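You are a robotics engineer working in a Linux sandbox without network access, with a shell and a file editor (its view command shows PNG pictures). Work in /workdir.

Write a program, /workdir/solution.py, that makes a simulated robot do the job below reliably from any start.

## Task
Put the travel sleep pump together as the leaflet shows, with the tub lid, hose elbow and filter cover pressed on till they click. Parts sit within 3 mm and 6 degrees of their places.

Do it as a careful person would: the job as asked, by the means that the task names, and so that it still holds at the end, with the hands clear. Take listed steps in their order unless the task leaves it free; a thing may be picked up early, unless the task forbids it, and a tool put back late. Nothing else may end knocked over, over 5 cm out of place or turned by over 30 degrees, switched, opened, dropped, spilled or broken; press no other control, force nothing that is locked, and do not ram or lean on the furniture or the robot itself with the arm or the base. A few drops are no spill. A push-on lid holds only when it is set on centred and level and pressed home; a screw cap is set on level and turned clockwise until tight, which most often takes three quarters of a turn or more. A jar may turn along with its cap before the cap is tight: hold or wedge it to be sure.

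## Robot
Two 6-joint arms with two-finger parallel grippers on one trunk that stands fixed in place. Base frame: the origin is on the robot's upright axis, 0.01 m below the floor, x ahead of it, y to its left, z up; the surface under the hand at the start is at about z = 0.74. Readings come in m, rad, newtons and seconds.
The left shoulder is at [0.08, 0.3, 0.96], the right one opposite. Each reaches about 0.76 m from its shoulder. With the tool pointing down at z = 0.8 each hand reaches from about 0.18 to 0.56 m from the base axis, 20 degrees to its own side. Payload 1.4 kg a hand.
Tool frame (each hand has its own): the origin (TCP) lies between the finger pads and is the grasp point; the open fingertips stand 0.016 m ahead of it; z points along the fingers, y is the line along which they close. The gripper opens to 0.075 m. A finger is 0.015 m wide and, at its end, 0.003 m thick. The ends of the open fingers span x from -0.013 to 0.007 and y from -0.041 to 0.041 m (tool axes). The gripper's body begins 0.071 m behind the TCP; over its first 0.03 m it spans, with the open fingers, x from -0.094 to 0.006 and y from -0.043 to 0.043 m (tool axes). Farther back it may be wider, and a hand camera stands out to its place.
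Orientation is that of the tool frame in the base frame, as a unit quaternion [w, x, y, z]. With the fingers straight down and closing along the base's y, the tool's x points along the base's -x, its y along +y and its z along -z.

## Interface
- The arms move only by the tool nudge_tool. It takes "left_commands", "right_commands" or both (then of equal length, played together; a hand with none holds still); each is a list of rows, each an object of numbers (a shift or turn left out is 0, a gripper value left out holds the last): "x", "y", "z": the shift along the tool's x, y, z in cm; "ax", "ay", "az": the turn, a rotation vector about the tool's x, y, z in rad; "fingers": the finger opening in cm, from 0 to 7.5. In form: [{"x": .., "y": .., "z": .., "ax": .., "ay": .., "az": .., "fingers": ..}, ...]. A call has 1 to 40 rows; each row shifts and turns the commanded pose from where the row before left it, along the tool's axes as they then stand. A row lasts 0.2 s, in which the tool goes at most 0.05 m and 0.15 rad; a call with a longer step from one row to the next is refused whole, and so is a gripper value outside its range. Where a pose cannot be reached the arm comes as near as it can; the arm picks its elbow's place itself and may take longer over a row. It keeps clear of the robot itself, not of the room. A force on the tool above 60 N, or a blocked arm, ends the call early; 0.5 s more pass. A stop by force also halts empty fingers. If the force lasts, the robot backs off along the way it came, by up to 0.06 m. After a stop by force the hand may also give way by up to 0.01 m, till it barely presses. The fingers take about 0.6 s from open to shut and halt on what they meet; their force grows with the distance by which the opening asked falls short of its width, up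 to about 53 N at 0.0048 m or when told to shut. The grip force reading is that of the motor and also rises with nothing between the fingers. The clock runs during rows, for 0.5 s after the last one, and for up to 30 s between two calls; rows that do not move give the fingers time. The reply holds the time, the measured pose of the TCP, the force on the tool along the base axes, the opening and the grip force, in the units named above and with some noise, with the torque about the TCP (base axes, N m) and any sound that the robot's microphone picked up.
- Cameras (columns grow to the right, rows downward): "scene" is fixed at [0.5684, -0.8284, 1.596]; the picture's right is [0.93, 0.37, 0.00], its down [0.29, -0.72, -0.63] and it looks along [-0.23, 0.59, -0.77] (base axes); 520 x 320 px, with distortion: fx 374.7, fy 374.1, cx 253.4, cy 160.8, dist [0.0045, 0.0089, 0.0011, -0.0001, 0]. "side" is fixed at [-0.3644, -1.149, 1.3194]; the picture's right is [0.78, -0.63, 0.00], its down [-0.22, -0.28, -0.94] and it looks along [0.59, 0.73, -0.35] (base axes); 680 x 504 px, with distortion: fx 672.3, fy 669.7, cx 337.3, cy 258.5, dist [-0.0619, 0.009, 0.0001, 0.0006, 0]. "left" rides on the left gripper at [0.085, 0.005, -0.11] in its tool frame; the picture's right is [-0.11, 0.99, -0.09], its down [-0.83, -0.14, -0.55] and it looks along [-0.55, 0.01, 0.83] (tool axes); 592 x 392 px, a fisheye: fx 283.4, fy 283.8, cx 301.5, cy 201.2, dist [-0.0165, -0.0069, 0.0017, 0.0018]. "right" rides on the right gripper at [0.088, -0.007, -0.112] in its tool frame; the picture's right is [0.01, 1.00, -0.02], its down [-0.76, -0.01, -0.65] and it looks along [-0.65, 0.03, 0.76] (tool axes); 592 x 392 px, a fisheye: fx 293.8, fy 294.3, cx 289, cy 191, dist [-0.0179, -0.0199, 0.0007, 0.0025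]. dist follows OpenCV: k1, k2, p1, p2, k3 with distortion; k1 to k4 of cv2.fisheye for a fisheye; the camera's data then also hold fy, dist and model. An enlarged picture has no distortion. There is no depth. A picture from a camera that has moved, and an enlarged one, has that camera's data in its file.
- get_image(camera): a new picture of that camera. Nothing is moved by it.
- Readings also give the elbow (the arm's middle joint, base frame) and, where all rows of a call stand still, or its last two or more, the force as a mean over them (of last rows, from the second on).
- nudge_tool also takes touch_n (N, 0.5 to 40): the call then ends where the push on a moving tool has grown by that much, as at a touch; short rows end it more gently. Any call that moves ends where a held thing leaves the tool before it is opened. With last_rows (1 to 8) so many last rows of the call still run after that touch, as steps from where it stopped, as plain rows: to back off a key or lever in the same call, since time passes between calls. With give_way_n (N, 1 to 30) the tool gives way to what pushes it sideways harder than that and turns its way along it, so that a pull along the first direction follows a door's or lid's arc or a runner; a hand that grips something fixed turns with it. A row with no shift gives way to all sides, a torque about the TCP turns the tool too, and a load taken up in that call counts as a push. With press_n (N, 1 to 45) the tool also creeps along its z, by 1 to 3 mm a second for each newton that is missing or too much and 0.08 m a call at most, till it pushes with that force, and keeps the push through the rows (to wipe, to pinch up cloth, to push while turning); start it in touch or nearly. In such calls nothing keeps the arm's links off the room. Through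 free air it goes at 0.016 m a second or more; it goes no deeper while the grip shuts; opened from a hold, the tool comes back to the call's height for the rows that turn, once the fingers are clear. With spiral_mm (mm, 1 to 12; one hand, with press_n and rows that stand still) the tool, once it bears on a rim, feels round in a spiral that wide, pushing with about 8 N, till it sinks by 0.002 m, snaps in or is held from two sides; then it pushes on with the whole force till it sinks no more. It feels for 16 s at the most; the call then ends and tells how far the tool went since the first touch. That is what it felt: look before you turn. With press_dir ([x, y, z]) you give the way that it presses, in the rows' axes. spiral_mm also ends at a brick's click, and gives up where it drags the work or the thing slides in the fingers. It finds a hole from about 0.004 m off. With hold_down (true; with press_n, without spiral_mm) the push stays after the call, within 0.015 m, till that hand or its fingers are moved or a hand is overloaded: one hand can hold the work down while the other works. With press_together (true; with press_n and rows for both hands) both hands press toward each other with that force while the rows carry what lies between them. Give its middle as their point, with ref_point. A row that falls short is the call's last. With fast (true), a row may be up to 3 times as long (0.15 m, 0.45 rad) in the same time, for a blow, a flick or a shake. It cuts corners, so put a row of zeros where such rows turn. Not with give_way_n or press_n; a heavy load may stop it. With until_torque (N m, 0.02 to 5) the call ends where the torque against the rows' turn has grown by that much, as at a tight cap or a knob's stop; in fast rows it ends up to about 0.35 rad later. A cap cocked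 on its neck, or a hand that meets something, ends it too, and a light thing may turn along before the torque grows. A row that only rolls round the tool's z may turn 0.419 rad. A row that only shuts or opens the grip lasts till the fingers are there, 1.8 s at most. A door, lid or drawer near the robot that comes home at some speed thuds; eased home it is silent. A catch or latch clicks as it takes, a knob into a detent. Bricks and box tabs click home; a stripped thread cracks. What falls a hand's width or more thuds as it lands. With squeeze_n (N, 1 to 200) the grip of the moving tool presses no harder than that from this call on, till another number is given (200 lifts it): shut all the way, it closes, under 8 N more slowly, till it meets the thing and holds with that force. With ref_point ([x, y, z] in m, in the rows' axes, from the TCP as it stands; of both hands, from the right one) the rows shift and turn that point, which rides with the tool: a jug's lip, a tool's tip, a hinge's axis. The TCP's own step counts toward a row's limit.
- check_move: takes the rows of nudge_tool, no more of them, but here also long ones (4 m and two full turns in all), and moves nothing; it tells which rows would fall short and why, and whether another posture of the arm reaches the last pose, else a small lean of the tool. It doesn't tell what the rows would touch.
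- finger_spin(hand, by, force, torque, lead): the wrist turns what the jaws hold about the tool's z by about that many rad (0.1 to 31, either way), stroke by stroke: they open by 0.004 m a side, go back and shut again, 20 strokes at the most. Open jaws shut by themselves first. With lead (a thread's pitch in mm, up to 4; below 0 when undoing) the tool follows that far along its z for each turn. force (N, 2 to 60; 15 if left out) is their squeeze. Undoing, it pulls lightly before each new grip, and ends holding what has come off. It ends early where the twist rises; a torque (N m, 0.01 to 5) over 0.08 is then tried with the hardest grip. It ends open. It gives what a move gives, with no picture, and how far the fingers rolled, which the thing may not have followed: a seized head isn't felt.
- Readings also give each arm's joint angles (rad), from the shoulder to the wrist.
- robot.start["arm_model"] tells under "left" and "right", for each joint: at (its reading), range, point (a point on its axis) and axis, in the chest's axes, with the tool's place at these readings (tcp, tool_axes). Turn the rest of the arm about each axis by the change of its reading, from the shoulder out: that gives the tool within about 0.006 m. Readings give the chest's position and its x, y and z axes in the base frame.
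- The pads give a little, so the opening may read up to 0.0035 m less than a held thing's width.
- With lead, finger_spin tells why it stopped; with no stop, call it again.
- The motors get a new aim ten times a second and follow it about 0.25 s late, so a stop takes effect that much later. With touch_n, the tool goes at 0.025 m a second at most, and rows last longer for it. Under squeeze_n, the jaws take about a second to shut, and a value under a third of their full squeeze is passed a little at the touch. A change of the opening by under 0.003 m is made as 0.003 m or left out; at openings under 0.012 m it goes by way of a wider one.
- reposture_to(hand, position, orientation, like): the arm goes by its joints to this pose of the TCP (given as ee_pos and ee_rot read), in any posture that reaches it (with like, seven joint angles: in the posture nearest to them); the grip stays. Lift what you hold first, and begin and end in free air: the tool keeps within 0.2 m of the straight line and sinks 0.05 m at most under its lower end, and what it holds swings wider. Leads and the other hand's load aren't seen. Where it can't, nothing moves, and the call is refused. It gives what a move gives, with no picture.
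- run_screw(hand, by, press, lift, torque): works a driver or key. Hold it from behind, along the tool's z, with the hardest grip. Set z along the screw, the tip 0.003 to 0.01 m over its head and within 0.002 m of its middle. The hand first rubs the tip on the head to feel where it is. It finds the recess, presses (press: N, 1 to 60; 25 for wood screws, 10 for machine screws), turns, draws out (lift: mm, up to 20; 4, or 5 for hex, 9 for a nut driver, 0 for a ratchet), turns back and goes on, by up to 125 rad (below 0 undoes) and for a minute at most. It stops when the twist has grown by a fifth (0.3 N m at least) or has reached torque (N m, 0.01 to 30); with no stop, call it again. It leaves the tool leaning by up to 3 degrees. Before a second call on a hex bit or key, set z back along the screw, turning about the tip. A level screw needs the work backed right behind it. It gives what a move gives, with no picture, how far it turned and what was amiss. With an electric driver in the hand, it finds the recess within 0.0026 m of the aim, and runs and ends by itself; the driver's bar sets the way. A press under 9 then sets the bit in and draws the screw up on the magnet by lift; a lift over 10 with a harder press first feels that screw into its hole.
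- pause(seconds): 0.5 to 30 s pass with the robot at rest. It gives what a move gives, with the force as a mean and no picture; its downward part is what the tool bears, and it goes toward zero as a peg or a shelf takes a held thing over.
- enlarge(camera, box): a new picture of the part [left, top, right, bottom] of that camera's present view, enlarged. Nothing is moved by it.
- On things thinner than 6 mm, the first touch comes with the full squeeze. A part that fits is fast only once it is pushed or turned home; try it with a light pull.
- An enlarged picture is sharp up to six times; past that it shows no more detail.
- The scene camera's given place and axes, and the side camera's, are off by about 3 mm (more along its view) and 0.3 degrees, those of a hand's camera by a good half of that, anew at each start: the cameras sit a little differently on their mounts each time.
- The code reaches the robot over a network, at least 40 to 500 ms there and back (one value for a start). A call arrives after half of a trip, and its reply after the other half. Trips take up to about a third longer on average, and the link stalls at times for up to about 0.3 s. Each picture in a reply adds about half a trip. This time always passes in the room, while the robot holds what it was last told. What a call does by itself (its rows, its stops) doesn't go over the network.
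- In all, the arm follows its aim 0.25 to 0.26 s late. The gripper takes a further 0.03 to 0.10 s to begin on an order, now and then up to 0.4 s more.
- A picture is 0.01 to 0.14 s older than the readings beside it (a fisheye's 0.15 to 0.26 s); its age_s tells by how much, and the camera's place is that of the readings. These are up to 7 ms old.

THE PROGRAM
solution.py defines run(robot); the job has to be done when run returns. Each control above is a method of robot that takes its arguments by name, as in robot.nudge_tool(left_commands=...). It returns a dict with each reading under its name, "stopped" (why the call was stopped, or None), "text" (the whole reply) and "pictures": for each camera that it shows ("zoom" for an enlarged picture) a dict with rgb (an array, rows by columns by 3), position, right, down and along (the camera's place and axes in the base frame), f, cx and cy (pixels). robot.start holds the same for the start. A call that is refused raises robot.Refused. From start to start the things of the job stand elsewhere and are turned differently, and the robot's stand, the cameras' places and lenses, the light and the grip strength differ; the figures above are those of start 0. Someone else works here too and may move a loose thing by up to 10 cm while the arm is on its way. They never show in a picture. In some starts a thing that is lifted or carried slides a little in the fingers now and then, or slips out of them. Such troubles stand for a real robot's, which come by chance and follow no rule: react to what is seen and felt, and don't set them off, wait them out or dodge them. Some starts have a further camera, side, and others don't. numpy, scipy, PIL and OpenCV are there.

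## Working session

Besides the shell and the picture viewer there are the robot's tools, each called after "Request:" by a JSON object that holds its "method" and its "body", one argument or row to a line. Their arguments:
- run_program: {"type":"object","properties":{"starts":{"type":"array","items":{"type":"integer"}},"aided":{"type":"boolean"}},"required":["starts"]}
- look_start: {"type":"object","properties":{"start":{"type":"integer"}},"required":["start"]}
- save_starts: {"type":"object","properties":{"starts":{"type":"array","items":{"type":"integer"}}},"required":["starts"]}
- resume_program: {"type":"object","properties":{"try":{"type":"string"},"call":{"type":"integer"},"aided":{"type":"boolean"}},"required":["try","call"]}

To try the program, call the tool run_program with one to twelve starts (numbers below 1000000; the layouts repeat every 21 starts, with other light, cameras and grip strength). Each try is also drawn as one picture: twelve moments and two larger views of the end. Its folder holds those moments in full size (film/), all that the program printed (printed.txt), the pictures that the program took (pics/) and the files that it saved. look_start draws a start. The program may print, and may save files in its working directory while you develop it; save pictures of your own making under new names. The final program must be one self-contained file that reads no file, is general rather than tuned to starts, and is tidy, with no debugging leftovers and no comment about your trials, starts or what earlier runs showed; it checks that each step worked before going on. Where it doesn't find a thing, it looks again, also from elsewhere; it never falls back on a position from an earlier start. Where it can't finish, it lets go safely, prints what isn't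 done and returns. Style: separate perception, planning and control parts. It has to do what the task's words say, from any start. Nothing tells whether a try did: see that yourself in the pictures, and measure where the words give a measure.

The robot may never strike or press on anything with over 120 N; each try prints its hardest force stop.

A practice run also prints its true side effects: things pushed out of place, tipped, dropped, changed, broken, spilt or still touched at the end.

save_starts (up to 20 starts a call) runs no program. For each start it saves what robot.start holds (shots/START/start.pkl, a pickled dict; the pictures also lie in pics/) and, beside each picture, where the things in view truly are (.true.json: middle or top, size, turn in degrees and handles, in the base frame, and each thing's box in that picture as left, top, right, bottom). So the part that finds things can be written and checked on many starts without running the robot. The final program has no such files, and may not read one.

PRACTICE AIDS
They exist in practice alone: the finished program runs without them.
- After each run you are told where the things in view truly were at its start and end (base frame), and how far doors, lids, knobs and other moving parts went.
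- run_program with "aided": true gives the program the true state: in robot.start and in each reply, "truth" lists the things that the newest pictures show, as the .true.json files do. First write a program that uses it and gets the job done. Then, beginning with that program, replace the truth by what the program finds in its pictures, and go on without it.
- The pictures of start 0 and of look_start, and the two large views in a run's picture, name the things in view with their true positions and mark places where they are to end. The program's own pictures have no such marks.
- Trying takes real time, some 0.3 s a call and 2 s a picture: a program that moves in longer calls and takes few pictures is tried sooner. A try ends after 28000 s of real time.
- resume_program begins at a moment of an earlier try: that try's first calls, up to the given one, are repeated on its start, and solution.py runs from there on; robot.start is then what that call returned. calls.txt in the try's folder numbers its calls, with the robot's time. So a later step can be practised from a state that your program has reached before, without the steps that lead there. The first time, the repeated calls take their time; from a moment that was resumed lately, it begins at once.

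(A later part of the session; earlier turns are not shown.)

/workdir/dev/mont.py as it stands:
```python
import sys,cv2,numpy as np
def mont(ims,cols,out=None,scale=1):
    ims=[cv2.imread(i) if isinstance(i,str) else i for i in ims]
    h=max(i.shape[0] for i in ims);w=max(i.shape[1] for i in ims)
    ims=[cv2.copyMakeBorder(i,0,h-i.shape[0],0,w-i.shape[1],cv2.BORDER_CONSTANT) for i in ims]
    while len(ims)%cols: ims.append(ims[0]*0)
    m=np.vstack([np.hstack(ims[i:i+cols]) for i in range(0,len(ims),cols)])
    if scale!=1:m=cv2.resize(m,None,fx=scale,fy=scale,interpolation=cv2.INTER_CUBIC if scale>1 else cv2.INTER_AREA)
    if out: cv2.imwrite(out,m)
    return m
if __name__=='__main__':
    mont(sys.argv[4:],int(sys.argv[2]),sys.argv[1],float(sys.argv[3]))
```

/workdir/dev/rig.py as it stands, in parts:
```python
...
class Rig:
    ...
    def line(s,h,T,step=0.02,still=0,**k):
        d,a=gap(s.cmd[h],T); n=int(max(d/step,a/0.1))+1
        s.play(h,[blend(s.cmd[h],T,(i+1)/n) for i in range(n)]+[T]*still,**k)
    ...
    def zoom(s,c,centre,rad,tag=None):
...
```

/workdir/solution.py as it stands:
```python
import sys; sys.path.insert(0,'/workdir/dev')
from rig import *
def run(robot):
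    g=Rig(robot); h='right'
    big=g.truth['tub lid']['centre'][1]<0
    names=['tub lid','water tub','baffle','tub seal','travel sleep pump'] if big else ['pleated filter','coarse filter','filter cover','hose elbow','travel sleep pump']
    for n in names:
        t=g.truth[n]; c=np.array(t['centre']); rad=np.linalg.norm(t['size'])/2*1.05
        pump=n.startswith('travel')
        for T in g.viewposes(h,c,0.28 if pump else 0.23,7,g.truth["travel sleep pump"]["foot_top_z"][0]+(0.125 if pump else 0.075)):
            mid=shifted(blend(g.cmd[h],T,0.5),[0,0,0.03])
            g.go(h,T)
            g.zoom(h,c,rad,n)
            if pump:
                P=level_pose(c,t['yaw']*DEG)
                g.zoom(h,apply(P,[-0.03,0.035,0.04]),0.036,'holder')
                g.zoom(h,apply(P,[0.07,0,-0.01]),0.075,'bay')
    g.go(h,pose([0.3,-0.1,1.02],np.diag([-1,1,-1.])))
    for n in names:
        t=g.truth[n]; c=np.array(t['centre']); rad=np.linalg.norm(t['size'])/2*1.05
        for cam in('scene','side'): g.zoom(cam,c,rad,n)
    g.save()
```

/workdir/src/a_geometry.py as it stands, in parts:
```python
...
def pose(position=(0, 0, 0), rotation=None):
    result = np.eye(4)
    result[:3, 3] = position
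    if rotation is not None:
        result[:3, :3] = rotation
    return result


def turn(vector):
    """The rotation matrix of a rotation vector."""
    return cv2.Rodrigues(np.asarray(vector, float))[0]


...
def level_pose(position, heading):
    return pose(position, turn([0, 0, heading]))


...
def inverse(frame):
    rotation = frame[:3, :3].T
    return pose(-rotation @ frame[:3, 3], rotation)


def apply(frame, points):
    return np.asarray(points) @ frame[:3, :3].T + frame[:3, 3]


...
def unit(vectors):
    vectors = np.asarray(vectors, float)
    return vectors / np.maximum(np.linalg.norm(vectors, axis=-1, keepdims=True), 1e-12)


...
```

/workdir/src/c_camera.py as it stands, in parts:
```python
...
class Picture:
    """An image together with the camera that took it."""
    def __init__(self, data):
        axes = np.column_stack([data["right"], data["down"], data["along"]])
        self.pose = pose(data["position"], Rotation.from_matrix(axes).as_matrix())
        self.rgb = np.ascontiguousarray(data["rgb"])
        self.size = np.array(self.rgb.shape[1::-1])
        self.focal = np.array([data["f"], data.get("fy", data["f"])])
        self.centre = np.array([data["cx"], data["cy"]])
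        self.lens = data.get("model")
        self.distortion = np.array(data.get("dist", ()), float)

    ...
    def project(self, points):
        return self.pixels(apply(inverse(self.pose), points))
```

View /workdir/view/a.png

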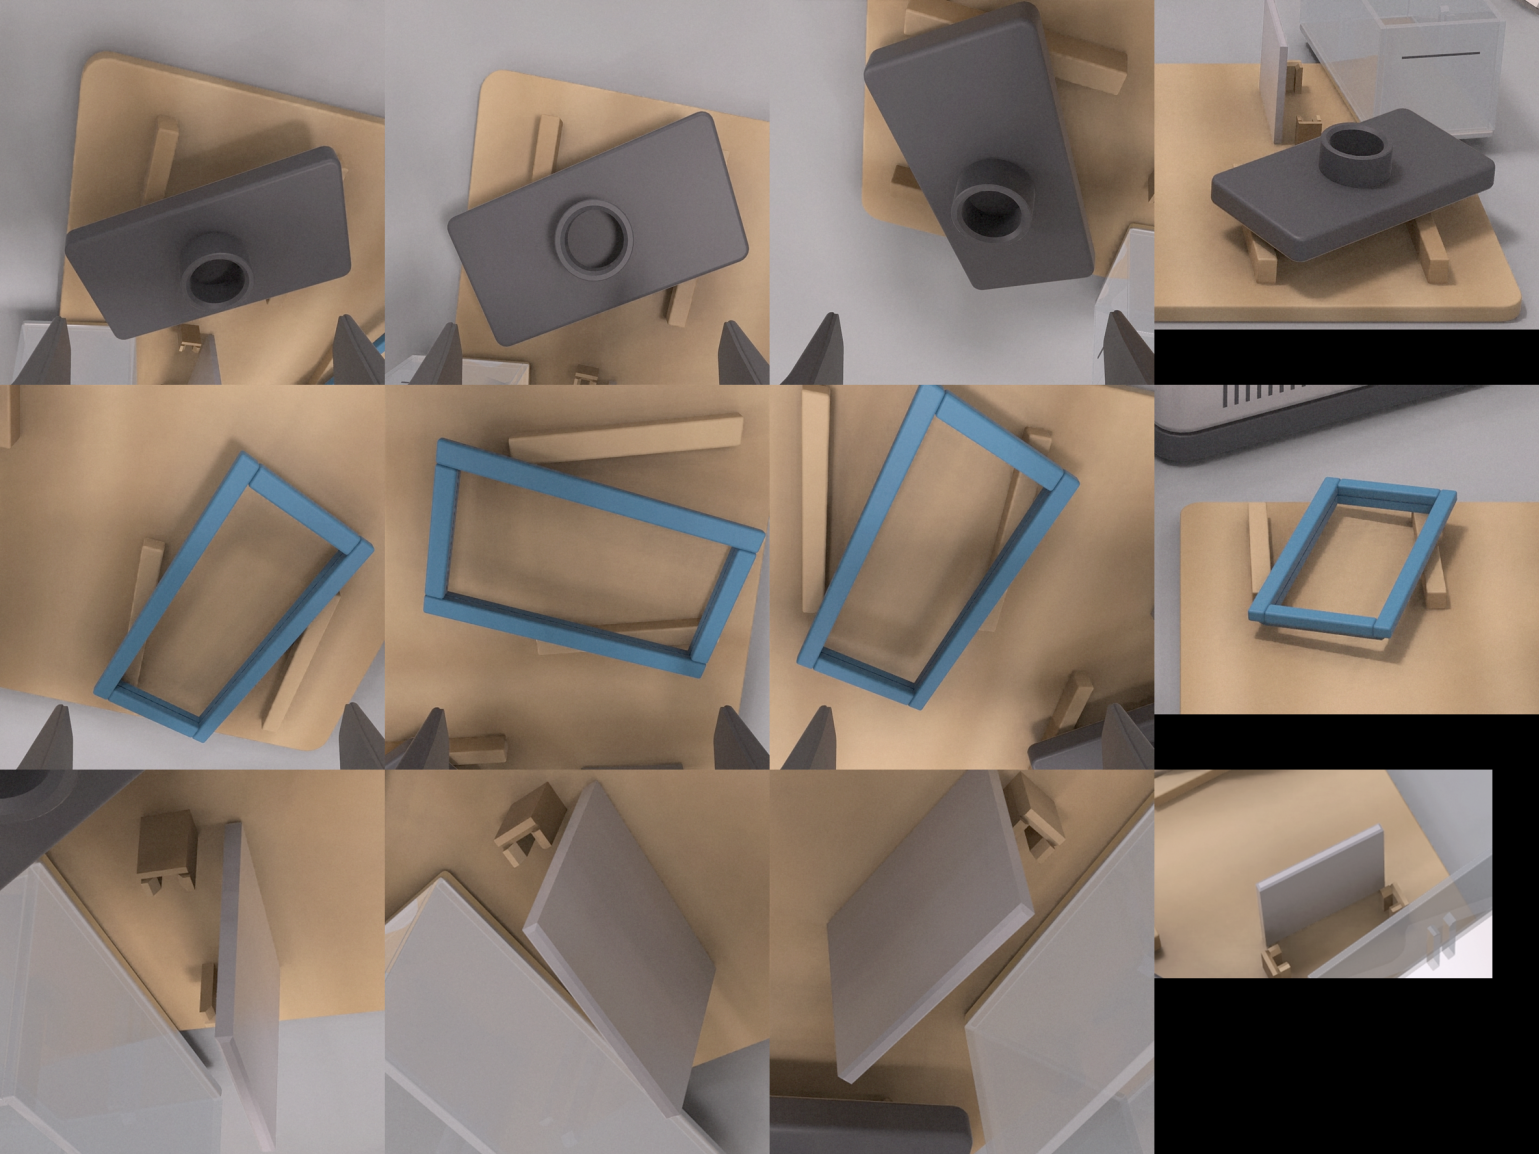

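View /workdir/view/b.png

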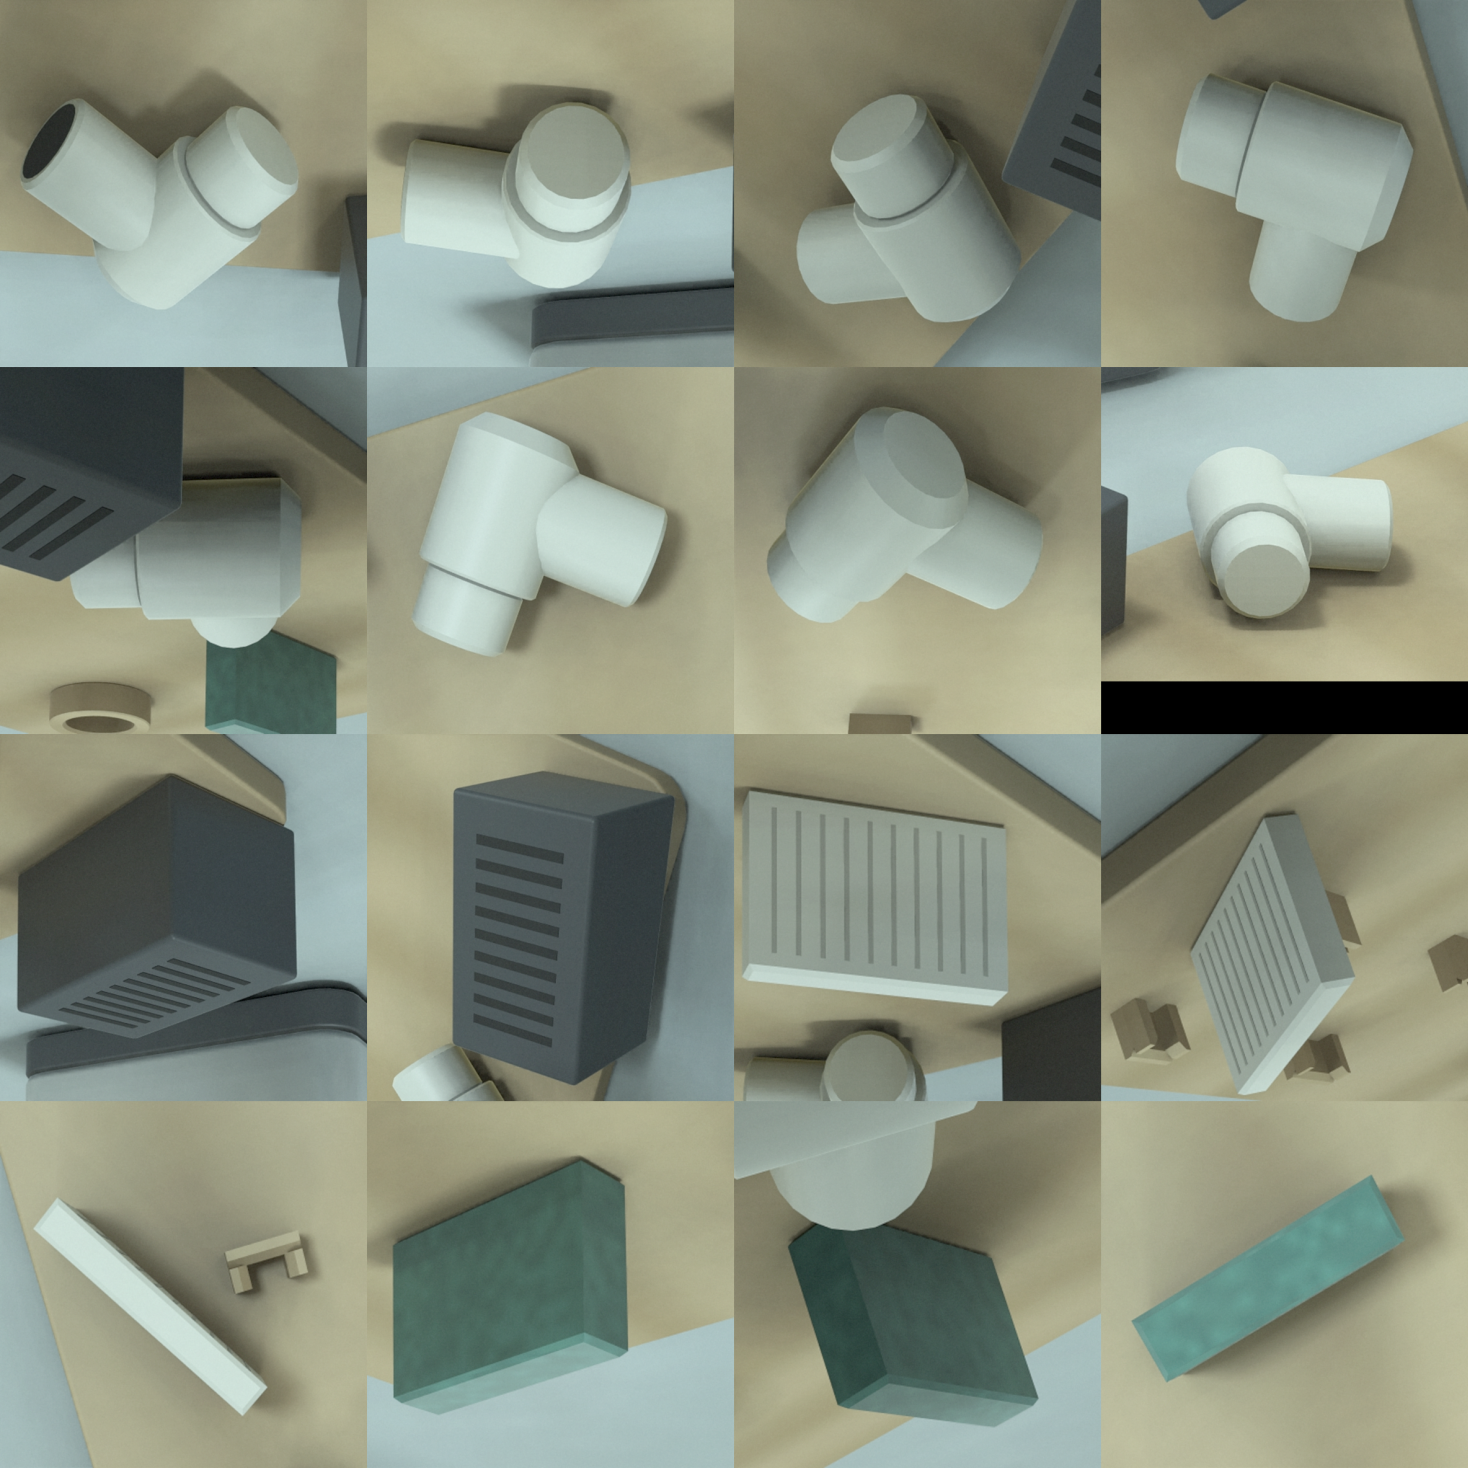

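```bash
cd /workdir; cat > dev/truthlib.py <<'E'
import json,glob
def truth(s):
    d={}
    for f in glob.glob(f'/workdir/shots/{s%21}/pics/*.true.json'):
        for t in json.load(open(f))['things']: d[t['name']]=t
    return d
E
python3 - <<'E'
import sys; sys.path.insert(0,'/workdir/dev')
from truthlib import *
import numpy as np
from scipy.optimize import linprog
names=['travel sleep pump','water tub','baffle','tub seal','tub lid','hose elbow','pleated filter','coarse filter','filter cover']
M=np.array([[v for n in names for v in truth(s)[n]['size']]+truth(s)['parts board']['size'][:2] for s in range(21)])*1000
S,D=M.shape
A=[];b=[]
for i in range(S):
    for j in range(D):
        r=np.zeros(S+D);r[i]=1;r[S+j]=1
        A+=[r,-r];b+=[np.log(M[i,j]+.505),-np.log(M[i,j]-.505)]
e=np.zeros((1,S+D));e[0,S+D-2]=1
out=[]
for j in range(S+D):
    c=np.zeros(S+D);c[j]=1
    r=[linprog(sg*c,A,b,e,[np.log(200)],bounds=(None,None)) for sg in(1,-1)]
    out.append([np.exp(x.x[j]) for x in r])
out=np.array(out)
print(np.round(out[:S].mean(1),4).tolist())
for i,n in enumerate(names+['board']): print(n,np.round(out[S+3*i:S+3*i+3],2).tolist())
E
```

```text
[1.0349, 0.9852, 0.9803, 1.0143, 0.9443, 0.9889, 0.9549, 0.9258, 1.015, 0.9454, 0.9247, 0.9247, 0.9658, 1.005, 1.0503, 0.9306, 1.031, 0.9258, 1.049, 0.9399, 0.9961]
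travel sleep pump [[213.55, 214.19], [135.83, 136.21], [93.83, 94.24]]
water tub [[57.72, 58.14], [111.86, 112.18], [59.83, 60.16]]
baffle [[50.99, 51.35], [3.47, 3.52], [50.84, 51.08]]
tub seal [[57.72, 58.14], [111.86, 112.18], [8.98, 9.07]]
tub lid [[57.72, 58.14], [111.86, 112.18], [29.92, 30.08]]
hose elbow [[26.95, 27.1], [47.32, 47.76], [45.85, 46.08]]
pleated filter [[43.86, 44.06], [5.93, 6.21], [29.92, 30.08]]
coarse filter [[43.86, 44.06], [10.94, 11.03], [29.92, 30.08]]
filter cover [[57.72, 58.14], [35.94, 36.23], [33.96, 34.08]]
board [[200.0, 200.0], [259.49, 260.69]]
```

```bash
cd /workdir
python3 - <<'E'
import sys; sys.path.insert(0,'/workdir/dev')
from rig import *
from mont import mont
L=pickle.load(open('runs/006_start0/log.pkl','rb'))
a=[l['pic'] for l in L if l['tag']=='travel sleep pump']
s=1.0349
P=level_pose([0.428,-0.25,0.74],-9*DEG)
# triangulate a few corners between the two fixed cameras (pixel guesses from the montage)
def ray(p,uv):
    p=Picture(p); d=p.pose[:3,:3]@np.array([*((np.array(uv)-p.centre)/p.focal),1]); return p.pose[:3,3],unit(d)
def ortho(p,z):
    p=Picture(p); x,y=np.meshgrid(np.arange(-120,120,1/3),np.arange(80,-80,-1/3))
    uv=p.project(apply(P,np.stack([x,y,0*x+z],-1)*s*MM)).astype(np.float32)
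    im=cv2.remap(p.rgb[...,::-1],uv[...,0],uv[...,1],cv2.INTER_CUBIC); im=(255*(im/255.)**.7).astype(np.uint8)
    for g in range(-120,120,20):
        cv2.line(im,((g+120)*3,0),((g+120)*3,480),(0,255,255),1); cv2.putText(im,str(g),((g+120)*3,12),0,.4,(0,0,255))
    for g in range(-80,80,20):
        cv2.line(im,(0,(80-g)*3),(720,(80-g)*3),(0,255,255),1); cv2.putText(im,str(g),(0,(80-g)*3),0,.4,(0,0,255))
    return im
def front(p,y):
    p=Picture(p); x,z=np.meshgrid(np.arange(-120,120,1/3),np.arange(120,-40,-1/3))
    uv=p.project(apply(P,np.stack([x,0*x+y,z],-1)*s*MM)).astype(np.float32)
    im=cv2.remap(p.rgb[...,::-1],uv[...,0],uv[...,1],cv2.INTER_CUBIC); im=(255*(im/255.)**.7).astype(np.uint8)
    for g in range(-120,120,20):
        cv2.line(im,((g+120)*3,0),((g+120)*3,480),(0,255,255),1); cv2.putText(im,str(g),((g+120)*3,12),0,.4,(0,0,255))
    for g in range(-40,120,20):
        cv2.line(im,(0,(120-g)*3),(720,(120-g)*3),(0,255,255),1); cv2.putText(im,str(g),(0,(120-g)*3),0,.4,(0,0,255))
    return im
mont([ortho(a[7],82),front(a[8],-64)],2,'view/a.png')
E
```

```text
(no output)
```

View /workdir/view/a.png

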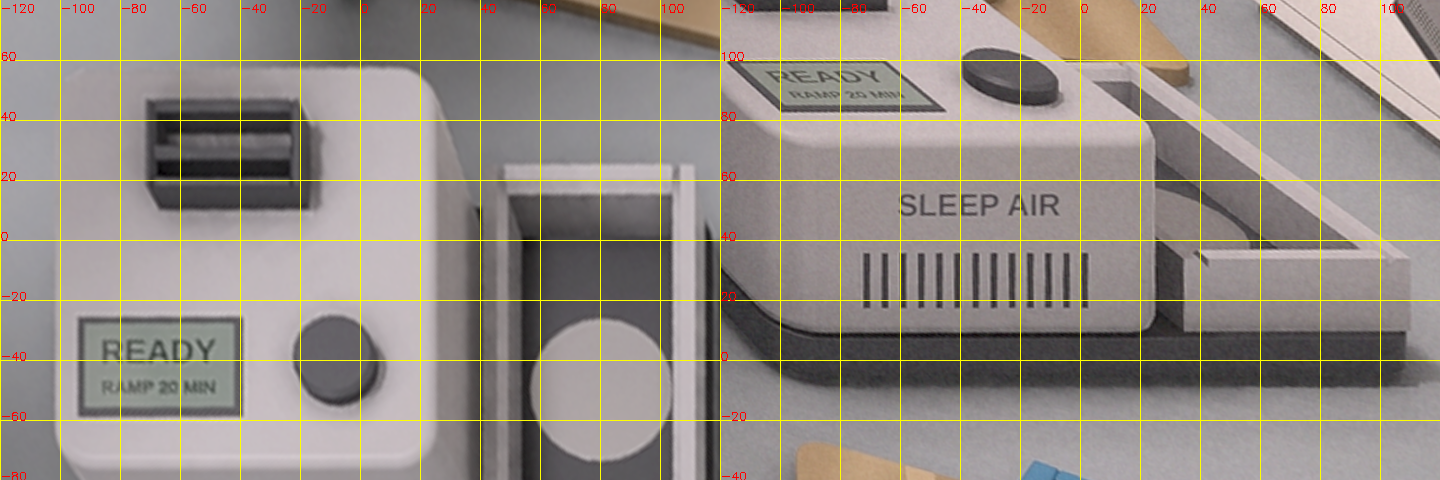

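```bash
cd /workdir; cat > src/d_shape.py <<'E'
from c_camera import *  # build: drop

DARK, ANY, BRIGHT = -1, 0, 1


def outline(half_x, half_y, radius, pieces=6):
    """A rectangle with rounded corners, counter-clockwise."""
    quarters = []
    for index, corner in enumerate([(1, 1), (-1, 1), (-1, -1), (1, -1)]):
        angles = (index + np.linspace(0, 1, pieces + 1 if radius else 1)) * math.pi / 2
        if radius >= max(half_x, half_y):
            angles = angles[:-1]
        centre = np.array(corner) * (half_x - radius, half_y - radius)
        quarters.append(centre + radius * np.column_stack([np.cos(angles), np.sin(angles)]))
    return np.vstack(quarters)


def box_planes(low, high):
    """Six half spaces (normal, offset); a point is inside where normal . point < offset for all."""
    return np.vstack([np.column_stack([np.eye(3), high]), np.column_stack([-np.eye(3), -np.asarray(low)])])


def carry_planes(frame, planes):
    normals = planes[..., :3] @ frame[:3, :3].T
    return np.concatenate([normals, planes[..., 3:] + (normals @ frame[:3, 3])[..., None]], axis=-1)


class Shape:
    """What is known of a thing's form: the edges that may show in a picture, coloured spots on its
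    faces, and convex blocks that stand for its bulk. It is described in millimetres at nominal size."""

    def __init__(self):
        self.ends = np.zeros((0, 2, 3))
        self.faces = np.zeros((0, 2, 3))    # the normals on both sides of an edge
        self.outward = np.zeros((0, 3))
        self.weights = np.zeros((0, 2))     # how well an edge shows as an outline and as a crease
        self.tones = np.zeros(0)            # whether the inner side of an outline is dark or bright
        self.spots = np.zeros((0, 2, 3))    # place and normal
        self.blocks = np.zeros((0, 6, 4))

    def _add_edges(self, starts, stops, first, second, weights, tone, frame, outward=None):
        count = len(starts)
        faces = np.stack([np.broadcast_to(first, (count, 3)), np.broadcast_to(second, (count, 3))], axis=1)
        outward = faces.sum(axis=1) if outward is None else outward
        self.ends = np.vstack([self.ends, apply(frame, np.stack([starts, stops], axis=1)) * MM])
        self.faces = np.vstack([self.faces, faces @ frame[:3, :3].T])
        self.outward = np.vstack([self.outward, unit(outward) @ frame[:3, :3].T])
        self.weights = np.vstack([self.weights, np.broadcast_to(weights, (count, 2))])
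        self.tones = np.append(self.tones, np.full(count, tone))

    def solid(self, half, profile, at=(0, 0, 0), radius=0, tone=ANY, crease=0.5, weight=1.0, axes=None):
        """A convex body: a rounded rectangle, drawn in at each (height, inset) of the profile."""
        frame = pose(at, axes)
        rings = np.array([np.insert(outline(half[0] - inset, half[1] - inset, radius and max(radius - inset, 0.1)),
                                    2, height, axis=1) for height, inset in profile])
        onward = np.roll(rings, -1, axis=1)
        sides = unit(np.cross((onward - rings)[:-1], np.diff(rings, axis=0)))
        layers = [-UP, *sides, UP]
        for index, ring in enumerate(rings):
            self._add_edges(ring, onward[index], layers[index], layers[index + 1], (weight, crease), tone, frame)
        for index, side in enumerate(sides):
            self._add_edges(rings[index], rings[index + 1], side, np.roll(side, 1, axis=0),
                            (weight, 0 if radius else crease), tone, frame)
        return self

    def mark(self, half, at, radius=0, tone=ANY, weight=1.0, axes=None):
        """The border of a print or of an opening on a flat face."""
        ring = np.insert(outline(*half, radius), 2, 0, axis=1)
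        onward = np.roll(ring, -1, axis=0)
        self._add_edges(ring, onward, UP, np.zeros(3), (weight, 0), tone, pose(at, axes),
                        outward=np.cross(onward - ring, UP))
        return self

    def block(self, half, heights, at=(0, 0, 0), axes=None):
        planes = box_planes((-half[0], -half[1], heights[0]), (*half, heights[1]))
        self.blocks = np.vstack([self.blocks, [carry_planes(pose(at, axes), planes) * (1, 1, 1, MM)]])
        return self

    def post(self, radius, heights, at=(0, 0, 0), axes=np.eye(3)):
        """The bulk of a cylinder, as blocks that lie within it."""
        for step in range(4):
            self.block((radius * math.cos(math.pi / 8), radius * math.sin(math.pi / 8)), heights, at,
                       axes @ turn([0, 0, step * math.pi / 4]))
        return self

    def walls(self, outer, inner, heights, at=(0, 0, 0)):
        middle, thickness = np.add(outer, inner) / 2, np.subtract(outer, inner) / 2
        for side in (1, -1):
            self.block((thickness[0], outer[1]), heights, np.add(at, (side * middle[0], 0, 0)))
            self.block((outer[0], thickness[1]), heights, np.add(at, (0, side * middle[1], 0)))
        return self


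def chamfered(low, high, foot=0.0, top=0.0):
    """The profile of a body with cut edges."""
    return (([(low, foot)] if foot else []) + [(low + foot, 0), (high - top, 0)] + ([(high, top)] if top else []))


def rounded(low, high, foot=0.0, top=0.0):
    """The profile of a body with rounded edges."""
    quarter = [(1 - math.cos(angle), 1 - math.sin(angle)) for angle in np.linspace(0, math.pi / 2, 4)]
    lower = [(low + foot * rise, foot * inset) for rise, inset in quarter] if foot else [(low, 0)]
    upper = [(high - top * rise, top * inset) for rise, inset in quarter[::-1]] if top else [(high, 0)]
    return lower + upper


def hidden(eye, points, blocks, shrink=0.4 * MM):
    """Which points have a block between them and the eye."""
    if not len(blocks) or not len(points):
        return np.zeros(len(points), bool)
    normals = blocks[..., :3].transpose(1, 0, 2)
    slack = (blocks[..., 3].T - shrink - normals @ eye)[..., None].astype(np.float32)
    rates = (normals @ (points - eye).T).astype(np.float32) + np.float32(1e-12)
    crossing = slack / rates
    enter = np.where(rates < 0, crossing, 0).max(axis=0)
    leave = np.where(rates > 0, crossing, 1).min(axis=0)
    return (enter < np.minimum(leave, 1)).any(axis=0)
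E
cat > src/f_fit.py <<'E'
from d_shape import *  # build: drop


def spread(shift, angle):
    """The covariance of a small motion (three shifts, three turns) with these deviations."""
    return np.diag(np.concatenate([np.broadcast_to(shift, 3), np.broadcast_to(angle, 3)]) ** 2)


class Body:
    """A shape at a size and a pose. Small motions of a body turn about its pivot, in outer axes."""

    def __init__(self, shape, scale, frame):
        self.shape, self.scale, self.pose = shape, scale, frame

    def at(self, frame):
        return Body(self.shape, self.scale, frame)

    def pivot(self):
        return apply(self.pose, self.shape.middle * self.scale)

    def blocks(self):
        return carry_planes(self.pose, self.shape.blocks * (1, 1, 1, self.scale))

    def moved(self, motion):
        return self.at(small_motion(motion, self.pivot()) @ self.pose)


def small_motion(motion, pivot):
    rotation = turn(motion[3:])
    return pose(pivot + motion[:3] - rotation @ pivot, rotation)


class Contour:
    """Evenly spread points on those edges of a body that a picture should show."""

    def __init__(self, picture, body, blocks, count):
        shape = body.shape
        eye = picture.pose[:3, 3]
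        sight = unit(apply(inverse(body.pose), eye) / body.scale - shape.ends[:, 0])
        facing = (np.einsum("nfk,nk->nf", shape.faces, sight) > 0).sum(axis=1)
        weights = np.where(facing == 1, shape.weights[:, 0], np.where(facing == 2, shape.weights[:, 1], 0))
        edges = np.flatnonzero(weights)
        ends = apply(body.pose, shape.ends[edges] * body.scale)
        along = ends[:, 1] - ends[:, 0]
        lengths = np.linalg.norm(np.cross(along, unit(ends[:, 0] - eye)), axis=1) + 1e-9
        totals = np.cumsum(lengths)
        stations = (np.arange(count) + 0.5) * totals[-1] / count
        index = np.searchsorted(totals, stations)
        shares = (totals[index] - stations) / lengths[index]
        points = ends[index, 1] - along[index] * shares[:, None]
        pixels = picture.project(points)
        shown = np.all((pixels > 3) & (pixels < picture.size - 4), axis=1)
        shown[shown] = ~hidden(eye, points[shown], np.vstack([body.blocks(), blocks]))
        index, self.shares = index[shown], shares[shown]
        self.edges, self.points, self.pixels = edges[index], points[shown], pixels[shown]
        self.weights = weights[self.edges]
        self.tones = np.where(facing[self.edges] == 1, shape.tones[self.edges], 0)
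        self.tangents = unit(picture.project(self.points + 1e-4 * unit(along[index])) - self.pixels)
        self.normals = self.tangents[:, ::-1] * (1, -1)
        outward = picture.project(self.points + 1e-4 * shape.outward[self.edges] @ body.pose[:3, :3].T) - self.pixels
        self.normals *= np.where((outward * self.normals).sum(axis=1) < 0, -1, 1)[:, None]
        local = apply(inverse(picture.pose), self.points)
        across = self.normals * picture.focal / local[:, 2:]
        self.pulls = np.column_stack([across, -(across * local[:, :2]).sum(axis=1) / local[:, 2]]) @ picture.pose[:3, :3].T
        self.zoom = np.linalg.norm(self.pulls, axis=1)
        self.pulls /= self.zoom[:, None]
        self.spacing = totals[-1] / count

    def rates(self, pivot):
        """How far each point goes across its edge, in metres as seen, for a small motion."""
        return np.hstack([self.pulls, np.cross(self.points - pivot, self.pulls)])

    def profiles(self, picture, reach, steps):
        """The strength (0 to 1) of edges in the picture at even steps across each point, and the steps."""
        offsets = np.linspace(-reach, reach, steps)
        step = offsets[1] - offsets[0]
        if not len(self.points):
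            return np.zeros((0, steps), np.float32), offsets
        slopes, floor = picture.slopes(step * np.median(self.zoom))
        centres = self.pixels[:, None] + (self.normals * self.zoom[:, None])[:, None] * offsets[:, None]
        change = 0
        for along in np.linspace(-0.4, 0.4, 5) * min(self.spacing, 4 * MM):
            places = (centres + (self.tangents * (along * self.zoom)[:, None])[:, None]).astype(np.float32)
            for axis in (0, 1):
                change = change + (cv2.remap(slopes[axis], places, None, cv2.INTER_LINEAR)
                                   * self.normals[:, axis, None, None].astype(np.float32) / 5)
        power = np.linalg.norm(change, axis=2)
        power[change[..., 0] * self.tones[:, None] > 0.5 * power] *= 0.15
        return power / floor, offsets
E
cat >> src/c_camera.py <<'E'

    def slopes(self, grain):
        """Colour gradients along x and y for details of about `grain` pixels, and their noise level."""
        level = int(np.clip(round(math.log2(max(grain, 0.5)) + 0.2), 0, 4))
        if level not in self._slopes:
            blur = 0.8 * 2 ** level
            tones = np.log(cv2.GaussianBlur(self.rgb.astype(np.float32), (0, 0), blur) + 60)
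            tones = cv2.transform(tones, OPPONENT_COLOURS)
            slopes = [cv2.Scharr(tones, cv2.CV_32F, 1 - axis, axis, scale=blur / 13) for axis in (0, 1)]
            noise = float(np.median(np.linalg.norm(slopes[0][::4, ::4], axis=2)))
            self._slopes[level] = slopes, 0.008 + 1.2 * noise
        return self._slopes[level]


OPPONENT_COLOURS = np.array([[0.33, 0.34, 0.33], [0.7, 0, -0.7], [-0.4, 0.8, -0.4]], np.float32)
E
sed -i 's/        self.distortion = np.array(data.get("dist", ()), float)/&\n        self._slopes = {}/' src/c_camera.py
```

```text
(no output)
```

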